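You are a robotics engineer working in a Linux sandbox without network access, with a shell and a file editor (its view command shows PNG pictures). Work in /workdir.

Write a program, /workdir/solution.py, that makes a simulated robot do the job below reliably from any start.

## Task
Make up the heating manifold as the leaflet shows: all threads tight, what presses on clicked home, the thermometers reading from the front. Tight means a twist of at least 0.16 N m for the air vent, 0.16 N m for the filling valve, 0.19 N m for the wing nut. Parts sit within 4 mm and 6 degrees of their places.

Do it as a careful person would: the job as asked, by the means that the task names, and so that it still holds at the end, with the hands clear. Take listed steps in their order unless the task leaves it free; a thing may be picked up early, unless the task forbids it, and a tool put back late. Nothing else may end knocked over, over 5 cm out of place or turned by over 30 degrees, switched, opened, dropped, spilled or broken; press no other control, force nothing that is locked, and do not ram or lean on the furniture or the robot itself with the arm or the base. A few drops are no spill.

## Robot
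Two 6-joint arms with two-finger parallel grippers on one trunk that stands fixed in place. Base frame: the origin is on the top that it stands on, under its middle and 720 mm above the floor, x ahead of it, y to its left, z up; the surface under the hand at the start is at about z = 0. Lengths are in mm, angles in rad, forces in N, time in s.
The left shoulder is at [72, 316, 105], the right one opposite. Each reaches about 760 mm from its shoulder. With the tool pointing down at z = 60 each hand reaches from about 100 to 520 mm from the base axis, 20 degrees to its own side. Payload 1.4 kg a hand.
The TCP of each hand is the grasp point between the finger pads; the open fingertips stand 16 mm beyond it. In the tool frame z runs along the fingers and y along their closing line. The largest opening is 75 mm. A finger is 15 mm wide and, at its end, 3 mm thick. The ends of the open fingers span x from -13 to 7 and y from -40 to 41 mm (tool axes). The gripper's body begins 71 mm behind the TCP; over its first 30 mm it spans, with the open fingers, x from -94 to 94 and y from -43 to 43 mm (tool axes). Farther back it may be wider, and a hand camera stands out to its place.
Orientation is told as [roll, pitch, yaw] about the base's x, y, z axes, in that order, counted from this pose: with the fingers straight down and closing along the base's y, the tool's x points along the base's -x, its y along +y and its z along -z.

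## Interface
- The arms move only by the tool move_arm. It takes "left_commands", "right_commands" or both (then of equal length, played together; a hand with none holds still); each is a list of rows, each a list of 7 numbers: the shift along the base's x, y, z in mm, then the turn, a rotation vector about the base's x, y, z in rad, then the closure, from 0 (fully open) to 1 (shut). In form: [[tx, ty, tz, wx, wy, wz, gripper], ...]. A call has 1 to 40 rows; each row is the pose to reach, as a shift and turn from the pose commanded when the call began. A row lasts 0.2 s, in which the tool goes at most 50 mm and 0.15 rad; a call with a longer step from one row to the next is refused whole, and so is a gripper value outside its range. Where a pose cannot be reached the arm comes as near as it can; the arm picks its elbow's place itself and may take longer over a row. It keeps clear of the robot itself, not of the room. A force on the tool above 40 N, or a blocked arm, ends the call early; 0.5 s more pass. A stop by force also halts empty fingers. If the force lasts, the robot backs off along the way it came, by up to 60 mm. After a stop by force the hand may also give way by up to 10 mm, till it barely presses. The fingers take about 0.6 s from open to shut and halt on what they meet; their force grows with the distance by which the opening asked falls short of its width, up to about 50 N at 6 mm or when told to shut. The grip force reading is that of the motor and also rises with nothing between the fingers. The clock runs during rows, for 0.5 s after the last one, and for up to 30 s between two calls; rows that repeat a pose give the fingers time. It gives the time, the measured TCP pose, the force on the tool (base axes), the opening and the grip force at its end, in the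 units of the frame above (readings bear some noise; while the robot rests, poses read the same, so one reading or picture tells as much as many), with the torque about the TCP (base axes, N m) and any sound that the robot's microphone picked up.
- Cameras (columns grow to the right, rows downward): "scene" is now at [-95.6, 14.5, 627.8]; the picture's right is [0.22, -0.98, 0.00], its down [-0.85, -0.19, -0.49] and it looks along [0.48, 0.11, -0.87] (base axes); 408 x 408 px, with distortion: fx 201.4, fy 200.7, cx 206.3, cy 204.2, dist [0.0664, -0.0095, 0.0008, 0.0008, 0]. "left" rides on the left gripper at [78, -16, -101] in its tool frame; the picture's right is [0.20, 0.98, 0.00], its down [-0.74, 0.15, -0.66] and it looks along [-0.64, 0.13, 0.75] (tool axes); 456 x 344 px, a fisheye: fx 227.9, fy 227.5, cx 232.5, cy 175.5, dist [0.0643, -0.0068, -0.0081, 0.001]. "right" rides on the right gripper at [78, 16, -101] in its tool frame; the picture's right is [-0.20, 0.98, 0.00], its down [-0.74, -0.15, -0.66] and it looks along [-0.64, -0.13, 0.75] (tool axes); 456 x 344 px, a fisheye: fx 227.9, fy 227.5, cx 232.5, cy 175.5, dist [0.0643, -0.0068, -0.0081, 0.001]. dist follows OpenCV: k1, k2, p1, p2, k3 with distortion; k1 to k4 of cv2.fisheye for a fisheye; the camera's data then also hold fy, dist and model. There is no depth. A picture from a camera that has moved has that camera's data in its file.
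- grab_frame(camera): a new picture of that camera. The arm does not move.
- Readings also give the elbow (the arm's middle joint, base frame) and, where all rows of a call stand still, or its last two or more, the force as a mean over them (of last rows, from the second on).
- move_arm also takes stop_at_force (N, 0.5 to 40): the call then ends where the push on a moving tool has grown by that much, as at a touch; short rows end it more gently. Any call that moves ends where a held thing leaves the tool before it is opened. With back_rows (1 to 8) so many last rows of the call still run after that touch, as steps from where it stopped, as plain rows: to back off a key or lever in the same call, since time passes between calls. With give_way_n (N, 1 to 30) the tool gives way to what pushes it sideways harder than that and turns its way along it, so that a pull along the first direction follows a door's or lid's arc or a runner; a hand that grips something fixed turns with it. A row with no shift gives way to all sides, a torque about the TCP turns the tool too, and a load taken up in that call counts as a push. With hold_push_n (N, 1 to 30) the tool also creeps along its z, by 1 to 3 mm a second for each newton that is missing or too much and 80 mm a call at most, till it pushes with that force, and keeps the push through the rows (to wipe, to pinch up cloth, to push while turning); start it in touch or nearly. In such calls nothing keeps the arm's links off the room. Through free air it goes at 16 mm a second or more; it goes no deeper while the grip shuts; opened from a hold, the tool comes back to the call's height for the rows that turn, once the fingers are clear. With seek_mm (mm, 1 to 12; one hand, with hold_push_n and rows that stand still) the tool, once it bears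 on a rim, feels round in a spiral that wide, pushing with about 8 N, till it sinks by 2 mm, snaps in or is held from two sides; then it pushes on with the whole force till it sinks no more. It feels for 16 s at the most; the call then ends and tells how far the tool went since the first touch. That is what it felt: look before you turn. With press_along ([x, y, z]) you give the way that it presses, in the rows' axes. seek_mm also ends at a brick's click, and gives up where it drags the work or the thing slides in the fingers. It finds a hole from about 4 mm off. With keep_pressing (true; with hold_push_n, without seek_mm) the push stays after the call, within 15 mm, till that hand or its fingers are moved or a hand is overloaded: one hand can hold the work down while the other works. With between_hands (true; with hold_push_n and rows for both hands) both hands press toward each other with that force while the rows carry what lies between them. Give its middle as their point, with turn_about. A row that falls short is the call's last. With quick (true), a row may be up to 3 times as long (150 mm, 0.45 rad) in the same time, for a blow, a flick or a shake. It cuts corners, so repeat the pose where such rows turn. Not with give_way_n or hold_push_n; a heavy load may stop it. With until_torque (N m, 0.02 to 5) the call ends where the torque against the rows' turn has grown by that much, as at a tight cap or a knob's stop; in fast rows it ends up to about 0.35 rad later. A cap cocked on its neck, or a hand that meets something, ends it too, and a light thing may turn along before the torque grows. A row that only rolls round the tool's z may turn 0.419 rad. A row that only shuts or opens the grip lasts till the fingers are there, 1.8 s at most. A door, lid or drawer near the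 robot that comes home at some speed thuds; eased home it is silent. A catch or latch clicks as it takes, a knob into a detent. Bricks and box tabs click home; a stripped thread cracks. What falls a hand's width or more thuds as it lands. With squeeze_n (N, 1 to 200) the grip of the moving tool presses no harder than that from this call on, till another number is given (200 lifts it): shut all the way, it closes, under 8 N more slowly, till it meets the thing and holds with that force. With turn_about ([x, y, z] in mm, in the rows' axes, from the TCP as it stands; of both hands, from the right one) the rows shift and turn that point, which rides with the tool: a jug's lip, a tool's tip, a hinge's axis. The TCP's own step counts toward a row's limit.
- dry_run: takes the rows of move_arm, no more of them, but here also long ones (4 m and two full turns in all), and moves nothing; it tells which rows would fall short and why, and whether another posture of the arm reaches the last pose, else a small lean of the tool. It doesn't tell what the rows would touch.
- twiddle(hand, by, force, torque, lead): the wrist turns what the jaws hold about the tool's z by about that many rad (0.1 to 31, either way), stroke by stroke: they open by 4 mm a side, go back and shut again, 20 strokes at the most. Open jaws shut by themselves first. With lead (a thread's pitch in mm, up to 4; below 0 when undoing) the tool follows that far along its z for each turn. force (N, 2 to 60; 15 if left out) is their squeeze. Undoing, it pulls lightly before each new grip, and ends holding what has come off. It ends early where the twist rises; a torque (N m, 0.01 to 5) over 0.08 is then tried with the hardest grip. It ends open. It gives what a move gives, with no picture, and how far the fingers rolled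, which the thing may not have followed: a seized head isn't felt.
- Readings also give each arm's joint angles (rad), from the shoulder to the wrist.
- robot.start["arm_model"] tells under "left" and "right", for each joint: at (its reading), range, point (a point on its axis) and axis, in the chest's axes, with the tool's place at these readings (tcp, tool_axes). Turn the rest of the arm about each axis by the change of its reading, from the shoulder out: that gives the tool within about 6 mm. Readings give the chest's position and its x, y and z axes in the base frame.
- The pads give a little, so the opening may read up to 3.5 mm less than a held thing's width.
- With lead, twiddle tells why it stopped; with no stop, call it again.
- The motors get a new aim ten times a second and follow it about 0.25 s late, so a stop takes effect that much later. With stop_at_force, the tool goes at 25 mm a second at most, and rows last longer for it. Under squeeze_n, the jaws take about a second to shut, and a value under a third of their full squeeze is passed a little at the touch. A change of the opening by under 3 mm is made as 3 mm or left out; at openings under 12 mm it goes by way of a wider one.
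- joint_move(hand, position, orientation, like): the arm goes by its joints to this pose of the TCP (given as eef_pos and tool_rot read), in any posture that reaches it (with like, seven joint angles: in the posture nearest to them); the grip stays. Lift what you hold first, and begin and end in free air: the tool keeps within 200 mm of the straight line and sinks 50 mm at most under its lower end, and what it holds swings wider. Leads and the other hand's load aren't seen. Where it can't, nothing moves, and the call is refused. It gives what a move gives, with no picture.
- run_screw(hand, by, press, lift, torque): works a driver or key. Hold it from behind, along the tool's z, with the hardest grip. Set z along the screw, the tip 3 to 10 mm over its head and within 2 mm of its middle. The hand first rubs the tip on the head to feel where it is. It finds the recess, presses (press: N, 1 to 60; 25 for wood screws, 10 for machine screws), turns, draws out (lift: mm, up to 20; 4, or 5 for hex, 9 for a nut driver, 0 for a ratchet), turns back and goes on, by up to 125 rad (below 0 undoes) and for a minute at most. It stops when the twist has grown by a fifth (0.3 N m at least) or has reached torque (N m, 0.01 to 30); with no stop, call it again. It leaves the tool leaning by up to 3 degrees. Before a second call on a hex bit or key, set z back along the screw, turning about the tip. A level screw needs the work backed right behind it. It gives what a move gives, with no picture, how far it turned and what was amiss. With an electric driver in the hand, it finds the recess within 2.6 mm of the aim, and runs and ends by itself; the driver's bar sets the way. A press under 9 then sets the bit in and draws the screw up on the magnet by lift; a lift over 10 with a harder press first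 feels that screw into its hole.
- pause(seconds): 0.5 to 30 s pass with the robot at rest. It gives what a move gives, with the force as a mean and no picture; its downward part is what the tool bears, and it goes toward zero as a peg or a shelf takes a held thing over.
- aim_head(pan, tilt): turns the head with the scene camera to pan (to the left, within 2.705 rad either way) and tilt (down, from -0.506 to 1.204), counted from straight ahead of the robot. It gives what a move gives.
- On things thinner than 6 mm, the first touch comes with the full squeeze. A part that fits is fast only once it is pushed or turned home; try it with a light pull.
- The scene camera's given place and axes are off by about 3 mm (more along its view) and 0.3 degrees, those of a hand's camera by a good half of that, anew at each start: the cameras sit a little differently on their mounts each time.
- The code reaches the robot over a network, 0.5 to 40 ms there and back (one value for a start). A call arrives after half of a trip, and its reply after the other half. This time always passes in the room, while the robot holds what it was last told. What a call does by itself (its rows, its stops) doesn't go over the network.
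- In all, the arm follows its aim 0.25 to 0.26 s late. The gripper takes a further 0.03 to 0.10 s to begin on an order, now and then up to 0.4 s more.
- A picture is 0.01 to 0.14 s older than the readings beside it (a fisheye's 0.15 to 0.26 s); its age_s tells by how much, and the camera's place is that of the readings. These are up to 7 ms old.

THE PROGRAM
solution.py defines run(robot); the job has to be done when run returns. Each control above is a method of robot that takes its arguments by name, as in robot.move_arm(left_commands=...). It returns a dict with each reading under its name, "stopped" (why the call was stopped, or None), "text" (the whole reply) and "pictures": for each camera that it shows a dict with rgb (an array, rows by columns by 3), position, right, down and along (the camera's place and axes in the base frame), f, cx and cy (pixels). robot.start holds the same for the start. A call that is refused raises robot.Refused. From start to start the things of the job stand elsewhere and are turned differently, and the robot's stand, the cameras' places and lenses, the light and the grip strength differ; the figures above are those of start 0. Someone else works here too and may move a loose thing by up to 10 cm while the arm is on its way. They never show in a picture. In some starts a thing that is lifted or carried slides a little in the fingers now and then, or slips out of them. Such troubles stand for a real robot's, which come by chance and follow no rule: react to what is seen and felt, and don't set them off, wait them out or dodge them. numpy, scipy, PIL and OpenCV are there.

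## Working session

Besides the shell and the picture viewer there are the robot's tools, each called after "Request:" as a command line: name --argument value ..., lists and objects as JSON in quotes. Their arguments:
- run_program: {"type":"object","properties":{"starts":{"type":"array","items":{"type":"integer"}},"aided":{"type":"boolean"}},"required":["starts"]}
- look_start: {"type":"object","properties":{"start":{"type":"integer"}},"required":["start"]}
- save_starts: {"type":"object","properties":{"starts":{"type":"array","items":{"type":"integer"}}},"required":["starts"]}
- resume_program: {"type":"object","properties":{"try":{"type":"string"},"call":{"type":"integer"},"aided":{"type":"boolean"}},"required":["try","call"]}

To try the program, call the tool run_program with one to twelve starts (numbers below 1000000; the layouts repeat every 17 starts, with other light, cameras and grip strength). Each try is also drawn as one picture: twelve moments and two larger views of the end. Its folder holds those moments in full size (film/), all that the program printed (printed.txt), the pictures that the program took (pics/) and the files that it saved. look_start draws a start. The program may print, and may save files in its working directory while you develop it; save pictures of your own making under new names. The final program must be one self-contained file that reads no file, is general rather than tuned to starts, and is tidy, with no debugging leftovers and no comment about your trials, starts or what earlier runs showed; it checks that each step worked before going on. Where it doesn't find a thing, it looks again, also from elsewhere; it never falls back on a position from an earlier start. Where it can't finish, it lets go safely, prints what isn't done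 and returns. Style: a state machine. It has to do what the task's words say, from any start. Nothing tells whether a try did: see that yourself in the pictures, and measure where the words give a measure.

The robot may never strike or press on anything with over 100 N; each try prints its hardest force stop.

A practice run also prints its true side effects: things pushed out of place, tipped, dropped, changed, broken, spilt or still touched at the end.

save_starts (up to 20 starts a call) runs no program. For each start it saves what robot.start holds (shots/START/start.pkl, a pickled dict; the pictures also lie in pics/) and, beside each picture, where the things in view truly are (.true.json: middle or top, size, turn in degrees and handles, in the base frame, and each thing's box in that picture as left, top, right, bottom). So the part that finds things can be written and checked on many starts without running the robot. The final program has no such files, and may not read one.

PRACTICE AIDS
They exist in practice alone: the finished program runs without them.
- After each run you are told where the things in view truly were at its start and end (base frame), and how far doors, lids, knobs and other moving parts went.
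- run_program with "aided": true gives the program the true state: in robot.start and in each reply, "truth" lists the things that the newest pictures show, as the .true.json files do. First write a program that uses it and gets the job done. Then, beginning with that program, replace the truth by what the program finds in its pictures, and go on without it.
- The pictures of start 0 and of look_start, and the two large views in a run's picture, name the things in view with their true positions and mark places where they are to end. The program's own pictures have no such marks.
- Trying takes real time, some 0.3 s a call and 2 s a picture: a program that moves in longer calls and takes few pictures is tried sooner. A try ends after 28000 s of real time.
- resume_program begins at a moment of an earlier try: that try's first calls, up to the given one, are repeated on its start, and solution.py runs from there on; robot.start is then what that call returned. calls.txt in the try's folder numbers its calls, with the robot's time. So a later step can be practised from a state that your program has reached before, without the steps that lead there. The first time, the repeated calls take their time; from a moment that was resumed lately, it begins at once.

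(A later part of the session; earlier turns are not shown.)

```bash
cd /workdir && ls -la . src dev runs && wc -l src/*.py dev/*.py
```

```text
.:
total 116
drwxr-xr-x  9 agent agent  4096 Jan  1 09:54 .
drwxr-xr-x 22 root  root   4096 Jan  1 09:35 ..
drwxr-xr-x  2 agent agent  4096 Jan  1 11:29 dev
drwxr-xr-x  2 agent agent  4096 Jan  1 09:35 pics
drwxr-xr-x 13 agent agent  4096 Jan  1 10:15 runs
drwxr-xr-x 19 agent agent  4096 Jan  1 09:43 shots
-rw-r--r--  1 agent agent 77316 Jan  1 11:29 solution.py
drwxr-xr-x  2 agent agent  4096 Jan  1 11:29 src
drwxr-xr-x  3 agent agent  4096 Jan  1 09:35 start0
drwxr-xr-x  2 agent agent  4096 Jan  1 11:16 v

dev:
total 136
drwxr-xr-x 2 agent agent 4096 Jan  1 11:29 .
drwxr-xr-x 9 agent agent 4096 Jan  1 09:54 ..
-rw-r--r-- 1 agent agent 4402 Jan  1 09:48 base.py
-rw-r--r-- 1 agent agent 1640 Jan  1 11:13 crops.py
-rw-r--r-- 1 agent agent 1641 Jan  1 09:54 exhead.py
-rw-r--r-- 1 agent agent 2834 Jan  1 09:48 expl1.py
-rw-r--r-- 1 agent agent 1838 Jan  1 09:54 expl2.py
-rw-r--r-- 1 agent agent 3261 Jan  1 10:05 expl3.py
-rw-r--r-- 1 agent agent 1066 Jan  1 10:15 expl4.py
-rw-r--r-- 1 agent agent 1747 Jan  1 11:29 logger.py
-rwxr-xr-x 1 agent agent   99 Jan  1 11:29 mk.sh
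-rw-r--r-- 1 agent agent 6770 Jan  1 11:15 models.py
-rw-r--r-- 1 agent agent 1809 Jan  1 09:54 t1.py
-rw-r--r-- 1 agent agent  486 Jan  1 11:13 t10.py
-rw-r--r-- 1 agent agent  790 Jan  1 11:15 t11.py
-rw-r--r-- 1 agent agent 2107 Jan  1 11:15 t12.py
-rw-r--r-- 1 agent agent  513 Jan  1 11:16 t13.py
-rw-r--r-- 1 agent agent  684 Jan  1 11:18 t14.py
-rw-r--r-- 1 agent agent 1710 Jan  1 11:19 t15.py
-rw-r--r-- 1 agent agent  924 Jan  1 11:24 t16.py
-rw-r--r-- 1 agent agent 1733 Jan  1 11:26 t17.py
-rw-r--r-- 1 agent agent 1524 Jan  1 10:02 t2.py
-rw-r--r-- 1 agent agent 2215 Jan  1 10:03 t3.py
-rw-r--r-- 1 agent agent 1704 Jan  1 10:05 t4.py
-rw-r--r-- 1 agent agent  451 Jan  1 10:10 t5.py
-rw-r--r-- 1 agent agent  743 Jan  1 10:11 t6.py
-rw-r--r-- 1 agent agent  973 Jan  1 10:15 t7.py
-rw-r--r-- 1 agent agent  774 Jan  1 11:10 t8.py
-rw-r--r-- 1 agent agent 2903 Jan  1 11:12 t9.py
-rw-r--r-- 1 agent agent 3673 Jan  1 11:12 tk.py
-rw-r--r-- 1 agent agent  697 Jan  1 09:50 vw.py
-rw-r--r-- 1 agent agent  690 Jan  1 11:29 x_survey.py

runs:
total 52
drwxr-xr-x 13 agent agent 4096 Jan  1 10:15 .
drwxr-xr-x  9 agent agent 4096 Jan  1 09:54 ..
drwxr-xr-x  3 agent agent 4096 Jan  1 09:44 002_start4
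drwxr-xr-x  4 agent agent 4096 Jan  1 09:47 003_start0
drwxr-xr-x  4 agent agent 4096 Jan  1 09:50 004_start0
drwxr-xr-x  4 agent agent 4096 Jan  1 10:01 005_start0
drwxr-xr-x  4 agent agent 4096 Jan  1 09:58 005_start2
drwxr-xr-x  4 agent agent 4096 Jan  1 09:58 005_start3
drwxr-xr-x  4 agent agent 4096 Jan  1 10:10 006_start0
drwxr-xr-x  4 agent agent 4096 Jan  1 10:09 006_start3
drwxr-xr-x  4 agent agent 4096 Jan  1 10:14 007_start0
drwxr-xr-x  4 agent agent 4096 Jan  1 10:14 007_start3
drwxr-xr-x  4 agent agent 4096 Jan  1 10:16 008_start0

src:
total 96
drwxr-xr-x 2 agent agent  4096 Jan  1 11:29 .
drwxr-xr-x 9 agent agent  4096 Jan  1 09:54 ..
-rw-r--r-- 1 agent agent  2914 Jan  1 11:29 a_geom.py
-rw-r--r-- 1 agent agent  6958 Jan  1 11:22 b_shape.py
-rw-r--r-- 1 agent agent 10219 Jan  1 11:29 c_parts.py
-rw-r--r-- 1 agent agent  9601 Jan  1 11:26 d_vision.py
-rw-r--r-- 1 agent agent  3015 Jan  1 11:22 e_kin.py
-rw-r--r-- 1 agent agent  9124 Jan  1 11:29 f_arm.py
-rw-r--r-- 1 agent agent 12188 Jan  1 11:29 g_room.py
-rw-r--r-- 1 agent agent 12834 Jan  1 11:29 h_plan.py
-rw-r--r-- 1 agent agent  8026 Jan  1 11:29 i_job.py
   108 src/a_geom.py
   135 src/b_shape.py
   192 src/c_parts.py
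   183 src/d_vision.py
    62 src/e_kin.py
   184 src/f_arm.py
   222 src/g_room.py
   240 src/h_plan.py
   162 src/i_job.py
    90 dev/base.py
    34 dev/crops.py
    29 dev/exhead.py
    53 dev/expl1.py
    32 dev/expl2.py
    44 dev/expl3.py
    18 dev/expl4.py
    27 dev/logger.py
    90 dev/models.py
    32 dev/t1.py
    11 dev/t10.py
    12 dev/t11.py
    34 dev/t12.py
     8 dev/t13.py
    10 dev/t14.py
    31 dev/t15.py
    15 dev/t16.py
    20 dev/t17.py
    28 dev/t2.py
    43 dev/t3.py
    25 dev/t4.py
     8 dev/t5.py
    13 dev/t6.py
    16 dev/t7.py
    15 dev/t8.py
    52 dev/t9.py
    59 dev/tk.py
    12 dev/vw.py
    10 dev/x_survey.py
  2359 total
```

```bash
cd /workdir && cat src/a_geom.py src/b_shape.py src/c_parts.py
```

```text
"""Assembles a four-circuit heating manifold with two arms.

The job is a state machine (class Job) that walks through the steps of the leaflet. Every step is
look -> plan -> pick -> fit -> check. Parts are found and measured by fitting their solid models to the
pictures; moves are planned on an exact model of the arms and corrected with the hand cameras.
Lengths are in mm, angles in rad. A pose is a 4 x 4 matrix.
"""
import functools
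import itertools
import math
from math import cos, pi, sin

import cv2
import numpy as np

# ---------------------------------------------------------------------------------------------- poses

EX, EY, EZ = np.eye(3)


def unit(v):
    v = np.asarray(v, float)
    return v / (np.linalg.norm(v, axis=-1, keepdims=True) + 1e-12)


def length(v):
    return float(np.linalg.norm(v))


def wrap(a, period=2 * pi):
    return (a + period / 2) % period - period / 2


def rotation(w):
    return cv2.Rodrigues(np.asarray(w, float).reshape(3, 1))[0]


def rotation_vector(R):
    s = np.array([R[2, 1] - R[1, 2], R[0, 2] - R[2, 0], R[1, 0] - R[0, 1]]) / 2
    angle = math.atan2(length(s), (R[0, 0] + R[1, 1] + R[2, 2] - 1) / 2)
    if angle > 3.1:
        return cv2.Rodrigues(np.ascontiguousarray(R[:3, :3]))[0].ravel()
    return unit(s) * angle


def pose(p=(0, 0, 0), R=None):
    T = np.eye(4)
    T[:3, 3] = p
    if R is not None:
        T[:3, :3] = R
    return T


def shift(x=0.0, y=0.0, z=0.0):
    return pose((x, y, z))


def spin(axis, angle):
    return pose(R=rotation(np.asarray(axis, float) * angle))


def inverse(T):
    R = np.swapaxes(T[..., :3, :3], -1, -2)
    out = np.zeros_like(T)
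    out[..., :3, :3] = R
    out[..., :3, 3] = -(R @ T[..., :3, 3:])[..., 0]
    out[..., 3, 3] = 1
    return out


def apply(T, points):
    return np.asarray(points, float) @ np.swapaxes(T[..., :3, :3], -1, -2) + (
        T[:3, 3] if T.ndim == 2 else T[..., None, :3, 3])


def nudged(T, step):
    """T shifted by step[:3] and turned about its own origin by step[3:], both in the outer axes."""
    return pose(T[:3, 3] + step[:3], rotation(step[3:]) @ T[:3, :3])


def difference(A, B):
    """The step that nudges B into A."""
    return np.r_[A[:3, 3] - B[:3, 3], rotation_vector(A[:3, :3] @ B[:3, :3].T)]


def heading(v):
    return math.atan2(v[1], v[0])


def angle_between(a, b):
    return math.atan2(length(np.cross(a, b)), float(np.dot(a, b)))


def ramp(x, low, high):
    return np.clip((x - low) / (high - low), 0, 1)




def spread_out(points, count, apart=0.0):
    """At most count of the points, each as far as can be from those before it, and at least apart."""
    chosen, gap = [0], np.full(len(points), np.inf)
    while len(chosen) < count:
        gap = np.minimum(gap, np.linalg.norm(points - points[chosen[-1]], axis=1))
        if gap.max() <= apart:
            break
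        chosen.append(int(np.argmax(gap)))
    return points[chosen]
# --------------------------------------------------------------------------------------- solid models

WOOD, RED, BLUE, BRASS, WHITE, DARK, STEEL, GREY, HAND, HOLE, ANY = range(11)
SIDES = 24


class Solid:
    """A convex piece of one colour, spanned by two rings of corners."""

    def __init__(self, low, high, colour, edges=True):
        self.low, self.high = np.array(low, float), np.array(high, float)
        self.colour, self.edges = colour, edges and colour != ANY

    def moved(self, T):
        return Solid(apply(T, self.low), apply(T, self.high), self.colour, self.edges)

    def planes(self):
        low, high = self.low, self.high
        low2, high2 = np.roll(low, -1, 0), np.roll(high, -1, 0)
        normal = unit(np.vstack([np.cross(high2 - low, high - low2),
                                 np.cross(low, low2).sum(0), np.cross(high, high2).sum(0)]))
        on = np.vstack([(low + low2 + high + high2) / 4, low.mean(0), high.mean(0)])
        normal *= np.sign((normal * (on - on.mean(0))).sum(1))[:, None]
        return normal, (normal * on).sum(1)


def box(x0, x1, y0, y1, z0, z1, colour, edges=True):
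    ring = [(x0, y0), (x1, y0), (x1, y1), (x0, y1)]
    return Solid([(x, y, z0) for x, y in ring], [(x, y, z1) for x, y in ring], colour, edges=edges)


def barrel(r, z0, z1, colour, top=None, x=0.0, y=0.0, sides=SIDES, edges=True):
    a = 2 * pi * np.arange(sides) / sides
    grow = 1.005 if sides > 8 else 1.0
    rings = [np.c_[x + k * grow * np.cos(a), y + k * grow * np.sin(a), np.full(sides, z)]
             for k, z in ((r, z0), (r if top is None else top, z1))]
    return Solid(*rings, colour, edges)


def prism(corners, axis, start, end, colour):
    """The polygon with these corners, drawn out along one of the three axes."""
    return Solid(*[np.insert(np.array(corners, float), axis, at, 1) for at in (start, end)], colour)


def chamfered(a, b, c):
    return np.array([(a, b - c), (a - c, b), (c - a, b), (-a, b - c), (-a, c - b), (c - a, -b), (a - c, -b), (a, c - b)])


def moved(solids, T):
    return [s.moved(T) for s in solids]


class Shape:
    """A set of solids, prepared for ray casting, distance queries and edge fitting."""

    def __init__(self, solids, spacing=2.0):
        self.solids, self.spacing = solids, spacing
        self.colour = np.array([s.colour for s in solids], int)
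        self.normal = np.zeros((len(solids), SIDES + 2, 3))
        self.offset = np.full((len(solids), SIDES + 2), 1e6)
        self.centre, self.radius = np.zeros((len(solids), 3)), np.zeros(len(solids))
        for i, s in enumerate(solids):
            normal, offset = s.planes()
            self.normal[i, :len(normal)], self.offset[i, :len(normal)] = normal, offset
            corners = np.vstack([s.low, s.high])
            self.centre[i] = corners.mean(0)
            self.radius[i] = np.linalg.norm(corners - self.centre[i], axis=1).max()
        self.corners = np.vstack([np.vstack([s.low, s.high]) for s in solids])
        self.low, self.high = self.corners.min(0), self.corners.max(0)
        self._edges = None

    def edges(self):
        """Points along all edges: place, direction, the two faces' normals and the solid's number."""
        if self._edges is None:
            out = []
            for i, s in enumerate(self.solids):
                if not s.edges:
                    continue
                n, face = len(s.low), self.normal[i]
                k = np.arange(n)
                a = np.vstack([s.low, s.high, s.low])
                b = np.vstack([np.roll(s.low, -1, 0), np.roll(s.high, -1, 0), s.high])
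                second = np.r_[np.full(n, n), np.full(n, n + 1), (k - 1) % n]
                count = np.maximum(1, np.round(np.linalg.norm(b - a, axis=1) / self.spacing)).astype(int)
                e = np.repeat(np.arange(3 * n), count)
                t = (np.arange(len(e)) - np.repeat(np.cumsum(count) - count, count) + 0.5) / count[e]
                out.append((a[e] + t[:, None] * (b - a)[e], unit(b - a)[e], face[e % n], face[second[e]],
                            np.full(len(e), i)))
            self._edges = [np.concatenate(column) for column in zip(*out)]
        return self._edges

    def skin(self, count):
        """Points spread evenly over the surface, with their normals, colours and the area of each."""
        faces = []
        for s, normal in zip(self.solids, self.normal):
            k, low, high = np.arange(len(s.low)), s.low, s.high
            low2, high2 = np.roll(low, -1, 0), np.roll(high, -1, 0)
            triangles = ((low, low2, high), (high, high2, low2),
                         (low, low2, 0 * low + low.mean(0)), (high, high2, 0 * high + high.mean(0)))
            faces.append((np.concatenate([np.stack(t, 1) for t in triangles]),
                          normal[np.r_[k, k, 0 * k + len(k), 0 * k + len(k) + 1]], np.full(4 * len(k), s.colour)))
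        corner, normal, colour = (np.concatenate(column) for column in zip(*faces))
        area = np.linalg.norm(np.cross(corner[:, 1] - corner[:, 0], corner[:, 2] - corner[:, 0]), axis=1) / 2
        face = np.searchsorted(np.cumsum(area), (np.arange(count) + 0.5) / count * area.sum())
        point = np.einsum('nk,nkj->nj', np.random.default_rng(0).dirichlet(np.ones(3), count), corner[face])
        outer = self.distance(point + 0.5 * normal[face]) > 0.2
        return point[outer], normal[face[outer]], colour[face[outer]], area.sum() / count

    def cast(self, origin, rays):
        """Distance to, and number of, the first solid that each unit ray meets (inf and -1 for none)."""
        to = self.centre - origin
        ray, solid = np.nonzero((to * to).sum(1) - np.maximum(rays @ to.T, 0) ** 2 < self.radius ** 2)
        depth, hit = np.full(len(rays), np.inf), np.full(len(rays), -1)
        if len(ray):
            rate = np.einsum('pfk,pk->pf', self.normal[solid], rays[ray]) + 1e-12
            t = (self.offset - self.normal @ origin)[solid] / rate
            enter, leave = np.where(rate < 0, t, -np.inf).max(1), np.where(rate > 0, t, np.inf).min(1)
            order = np.nonzero((enter < leave) & (enter > 0))[0]
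            order = order[np.argsort(-enter[order])]
            depth[ray[order]], hit[ray[order]] = enter[order], solid[order]
        return depth, hit

    def distance(self, points, reach=30.0):
        """Signed distance of each point from the shape, near enough, and at most reach."""
        out = np.full(len(points), reach)
        near = np.nonzero(np.all((points > self.low - reach) & (points < self.high + reach), 1))[0]
        if len(near):
            p = points[near]
            square = (p * p).sum(1)[:, None] - 2 * p @ self.centre.T + (self.centre ** 2).sum(1)
            point, solid = np.nonzero(square < (self.radius + reach) ** 2)
            d = (np.einsum('pfk,pk->pf', self.normal[solid], p[point]) - self.offset[solid]).max(1)
            np.minimum.at(out, near[point], d)
        return out




# ------------------------------------------------------------------------------ the parts and the hand
# A part's frame has its origin in the middle of its underside and z up, as it sits in the finished manifold.
# The manifold's frame lies on the table between the two bars, with x away from the robot.

PLATE_TOP, RAIL_TOP, STUD_TOP = 5.7, 22.8, 82.6
BAR_X, STUD_Y, END_Y, UNIT_X = 55.0, 120.0, 160.0, 114.5
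CIRCUITS = (75.0, 25.0, -25.0, -75.0)
BAR_BOTTOM, BAR_TOP, BLOCK_TOP = 3.0, 39.0, 42.0
CLAMP_UNDER, CLAMP_TOP = 13.0, 17.0


def plate_solids():
    top = PLATE_TOP
    solids = [box(-90, 145, -150, 150, 0, top, GREY), box(30, 80, -100, 100, top, top + 0.1, RED),
              box(-80, -30, -100, 100, top, top + 0.1, BLUE)]
    for y in (-STUD_Y, STUD_Y):
        solids += [box(-84, 84, y - 10, y + 10, top, RAIL_TOP, DARK), barrel(4, RAIL_TOP, STUD_TOP, STEEL, y=y)]
        solids += [box(x - 3.5, x + 3.5, y - 10, y + 10, RAIL_TOP, 38.9, DARK) for x in (-78.2, -31.8, 31.8, 78.2)]
    for s in (-1, 1):
        solids += [box(UNIT_X + 24.3 * s - 1.3, UNIT_X + 24.3 * s + 1.3, -58.8, 58.8, top, 12, DARK),
                   box(UNIT_X - 23, UNIT_X + 23, 57.5 * s - 1.3, 57.5 * s + 1.3, top, 12, DARK)]
    return solids


def bar_solids(colour, spigot):
    solids = [prism(chamfered(18, 18, 5) + (0, 21), 1, -133, 133, STEEL)]
    for s in (-1, 1):
        solids += [prism(chamfered(21, 21, 4.8) + (0, 21), 1, 133 * s, 181.7 * s, colour),
                   barrel(5.1, BLOCK_TOP, 51.7, BRASS, y=END_Y * s)]
    for y in CIRCUITS:
        solids += [barrel(spigot, BAR_TOP, 47.3, BRASS, y=y)]
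        solids += moved([barrel(12.3, 18, 26, BRASS, sides=6), barrel(10.2, 26, 37.4, BRASS)],
                        shift(0, y, 21) @ spin(EY, -pi / 2))
    return solids + moved([barrel(14, 181.7, 200, BRASS, sides=6)], shift(z=21) @ spin(EX, -pi / 2))


def unit_solids():
    wall, top = (np.insert(chamfered(22 - e, 55 - e, 2), 2, z, 1) for e, z in ((0, 31.6), (1.1, 32.7)))
    return [prism(wall[:, :2], 2, 0, 31.6, WHITE), Solid(wall, top, WHITE), box(-8, 8, -40, 40, 32.7, 33, DARK)]


def clamp_solids():
    return [box(-78, 78, -10, 10, CLAMP_TOP - 0.4, CLAMP_TOP, DARK), barrel(5, CLAMP_TOP, CLAMP_TOP + 0.05, HOLE),
            box(-77.9, 77.9, -9.9, 9.9, CLAMP_UNDER, CLAMP_TOP - 0.4, ANY)] + [
            box(x - 1, x + 1, -9.9, 9.9, 0, CLAMP_UNDER, ANY) for x in (-76.9, 76.9)]


def nut_solids():
    wing = np.array([(7, 1.3), (15.9, 4.7), (21.9, 14), (21.4, 20), (19.5, 22), (14.2, 21.6), (7, 10.2)])
    return [barrel(8.5, 0, 10.6, STEEL)] + [prism(wing * (s, 1), 0, -0.5, 0.5, STEEL) for s in (-1, 1)]


def turned(colour, *profile):
    """A round body whose outline runs through these pairs of radius and height."""
    return [barrel(r0, z0, z1, colour, top=r1) for (r0, z0), (r1, z1) in zip(profile, profile[1:])]


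def thermometer_solids(colour):
    return ([barrel(10, 0, 10.8, ANY)] + turned(colour, (20, 10.8), (20, 24.4), (18.5, 25.9))
            + [barrel(17.3, 25.9, 26.1, WHITE)])


METER = turned(RED, (13.9, 0), (13.9, 16.4), (12, 18.3)) + [barrel(7.8, 18.3, 54, ANY), barrel(8.4, 54, 56.2, RED)]
ACTUATOR = ([barrel(17.8, 0, 9.7, GREY)] + turned(WHITE, (17.2, 9.7), (20, 12.4), (20, 42.8), (16.7, 46.1))
            + [barrel(10.5, 46.1, 49, BLUE)])
VALVE = [barrel(13.7, 0, 21.4, BRASS, sides=6), barrel(14.9, 23.6, 42.2, BLUE)]
VENT = ([barrel(13, 0, 12.4, BRASS, sides=6)] + turned(BRASS, (13.3, 12.4), (16.5, 15.6), (16.5, 47.1), (14.8, 48.8))
        + [barrel(4.7, 48.8, 57, DARK)])
LEAFLET = Shape(moved([box(0, 303, -211, 211, -3, 0, WHITE)], spin(EY, -pi / 3)), 6)


def grasp(point, azimuth, tilt, depth):
    """The tool pose that has this point of a part between the pads, depth behind the fingertips."""
    return shift(*point) @ spin(EZ, azimuth) @ pose(R=TOOL_DOWN) @ spin(EY, tilt) @ shift(depth / 4 - 2, 0, depth - FINGERTIP)


class Kind:
    """One sort of part: its shape, how it can lie, where it can be held, and how it is joined.

    keys are points with a telling colour. holds are (point, azimuth of the closing line, width, depth); the azimuth
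    is None where the part is round. turns is the number of ways round that it may sit, entry how deep it goes onto
    its place, and lean the tilt of its axis when it lies on its side.
    """

    def __init__(self, name, count, solids, keys, holds, joint, turns, entry, lean=None):
        self.name, self.count, self.keys, self.joint, self.entry = name, count, keys, joint, entry
        self.shape = Shape(solids, 1.5 if lean else 2.5)
        self.size = self.shape.high - self.shape.low
        self.middle = np.array([0, 0, self.size[2] / 2])
        self.skin = self.shape.skin(260)
        self.round = holds[0][1] is None
        self.turns = np.array([spin(EZ, 2 * pi * k / turns) for k in range(turns)])
        self.alike = self.round and turns > 1
        self.rests = [np.eye(4)]
        if lean:
            lying = spin(EY, lean) @ shift(z=-self.middle[2])
            self.rests.append(shift(z=-apply(lying, self.shape.corners)[:, 2].min()) @ lying)
        self.hull = spread_out(np.vstack([self.shape.corners[::3], self.skin[0]]), 150, 7)
        self._list_grasps(holds)

    def _list_grasps(self, holds):
        """Tool poses in the part's frame. Those that differ only by a turn of a round part share a family.

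        A loose grasp takes a lying part from any side; it is only good for moving it about on the bench.
        """
        rows, steps, around = [], 18 if len(self.rests) > 1 else 8, np.arange(24) * pi / 12
        for (point, azimuth, width, depth), k in itertools.product(holds, range(-steps, steps + 1)):
            family = len(rows)
            for a in around if azimuth is None else (azimuth, azimuth + pi):
                G = grasp(point, a, k * pi / 24, depth)
                if self.round or self.shape.distance(apply(G, hand_balls('right', width + 5)[:, :3])).min() > 0:
                    rows.append((G, width, family if self.alike else len(rows), False))
        for rest, a, k in itertools.product(self.rests[1:], around, range(-7, 8)):
            hull, height = apply(rest, self.hull), apply(rest, self.middle)[2]
            width = 2 * np.abs(hull @ (-sin(a), cos(a), 0)).max()
            if width < OPEN - 10:
                rows.append((inverse(rest) @ grasp((0, 0, height), a, k * pi / 24, 6), width, len(rows), True))
        self.grasps, self.widths, family, self.loose = (np.array(column) for column in zip(*rows))
        self.family = np.unique(family, return_inverse=True)[1]

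    def levelled(self, T):
        """The same pose, but for a turn about the part's own axis that can't be seen."""
        if abs(T[2, 2]) > 0.7 or not (self.round or T[2, 0] > 0):
            return T
        return T @ spin(EZ, math.atan2(-T[2, 1], -T[2, 0]) if self.round else pi)


SIDE = {'right': 1, 'left': -1}
OPEN = 75.0
FINGERTIP = 14.2
FINGER = ((FINGERTIP, -3.2, 7.1, -0.3, 2.7), (7.5, -11.8, 6.7, 0.0, 4.0), (-11.1, -28.6, 6.7, 0.9, 6.3),
          (-44.2, -56.1, 7.2, 2.4, 17.8), (-68.0, -85.0, 10.0, 3.0, 23.0))
TOOL_DOWN = np.diag([-1.0, 1.0, -1.0])
CAMERA = np.array([86.0, 17.0, -110.0])


def finger_rings(opening, s):
    """Cross-sections of a finger; FINGER lists height, back, front, inner face and thickness of each."""
    return np.array([[(back, s * (opening / 2 + inner + t * thick), z), (front, s * (opening / 2 + inner + u * thick), z)][k]
                     for z, back, front, inner, thick in FINGER
                     for k, t, u in ((0, 0, 0), (1, 0, 0), (1, 0, 1), (0, 0.8, 0))]).reshape(-1, 4, 3)


@functools.lru_cache(None)
def hand_shape(opening):
    solids = [box(-94, 16, -46, 46, -95, -68, HAND, edges=False), barrel(30, -170, -95, HAND, x=-44, edges=False)]
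    for s in (-1, 1):
        rings = finger_rings(opening, s)
        solids += [Solid(rings[k], rings[k + 1], HAND, edges=k < 3) for k in range(len(rings) - 1)]
    return Shape(solids)


@functools.lru_cache(None)
def hand_balls(hand, opening):
    """Balls (x, y, z, radius in the tool's frame) that stand for the hand in tests of clearance."""
    balls = []
    for s in (-1, 1):
        rings = finger_rings(opening, s)
        for level in (0, 1, 1.4, 1.8, 2.2, 2.6, 3, 3.5, 4):
            k = min(int(level), 3)
            a, b, c, d = rings[k] + (level - k) * (rings[k + 1] - rings[k])
            across = np.linspace(0, 1, 2 if level < 1 else 3 if level < 2 else 4)[:, None]
            balls += [(*p, 0) for p in np.vstack([a + across * (b - a), d + across * (c - d)])]
    balls += [(x, y, -81, 12) for x in (-82, -42, -2) for y in (-32, 0, 32)]
    balls += [(-44, 0, z, 32) for z in (-115, -150)]
    lens = CAMERA * (1, SIDE[hand], 1)
    balls += [(*lens, 19)] + [(*(lens + t * ((-14, 0, -125) - lens)), 9) for t in (0.35, 0.65)]
    return np.array(balls)


def bar_kind(name, colour, spigot):
    return Kind(name, 1, bar_solids(colour, spigot), [((0, y, 21), colour) for y in (-157, 157)],
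                [((0, 0, 21), pi / 2, 36, 8)], 'lay', 1, 19)


def thermometer_kind(name, colour):
    return Kind(name, 1, thermometer_solids(colour), [((0, 0, 26), WHITE)], [((0, 0, 19), None, 40, 8)], 'press', 1, 10)


KINDS = {kind.name: kind for kind in (
    bar_kind('red bar', RED, 7.5), bar_kind('blue bar', BLUE, 11.7),
    Kind('control unit', 1, unit_solids(), [((0, 0, 33), DARK)], [((0, 0, 22), pi / 2, 44, 10)], 'press', 2, 7),
    Kind('clamp', 2, clamp_solids(), [((0, 0, 17), DARK)], [((0, 0, 15), 0, 20, 8)], 'lay', 2, 24),
    Kind('actuator', 4, ACTUATOR, [((0, 0, 27), WHITE)], [((0, 0, 28), None, 40, 9)], 'press', 24, 9, 1.58),
    thermometer_kind('red thermometer', RED), thermometer_kind('blue thermometer', BLUE),
    Kind('air vent', 1, VENT, [((0, 0, 30), BRASS)], [((0, 0, 31), None, 33, 9)], 'screw', 24, 10, 1.58),
    Kind('filling valve', 1, VALVE, [((0, 0, 33), BLUE)], [((0, 0, 32), None, 30, 8)], 'screw', 24, 10, pi / 2),
    Kind('flow meter', 4, METER, [((0, 0, 9), RED)], [((0, 0, 11), None, 28, 7)], 'press', 24, 9, 1.71),
    Kind('wing nut', 2, nut_solids(), [((0, 0, 5), STEEL)], [((0, 0, 16), 0, 44, 6), ((0, 0, 7), pi / 2, 17, 5)],
         'screw', 24, 20, pi / 2))}
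```

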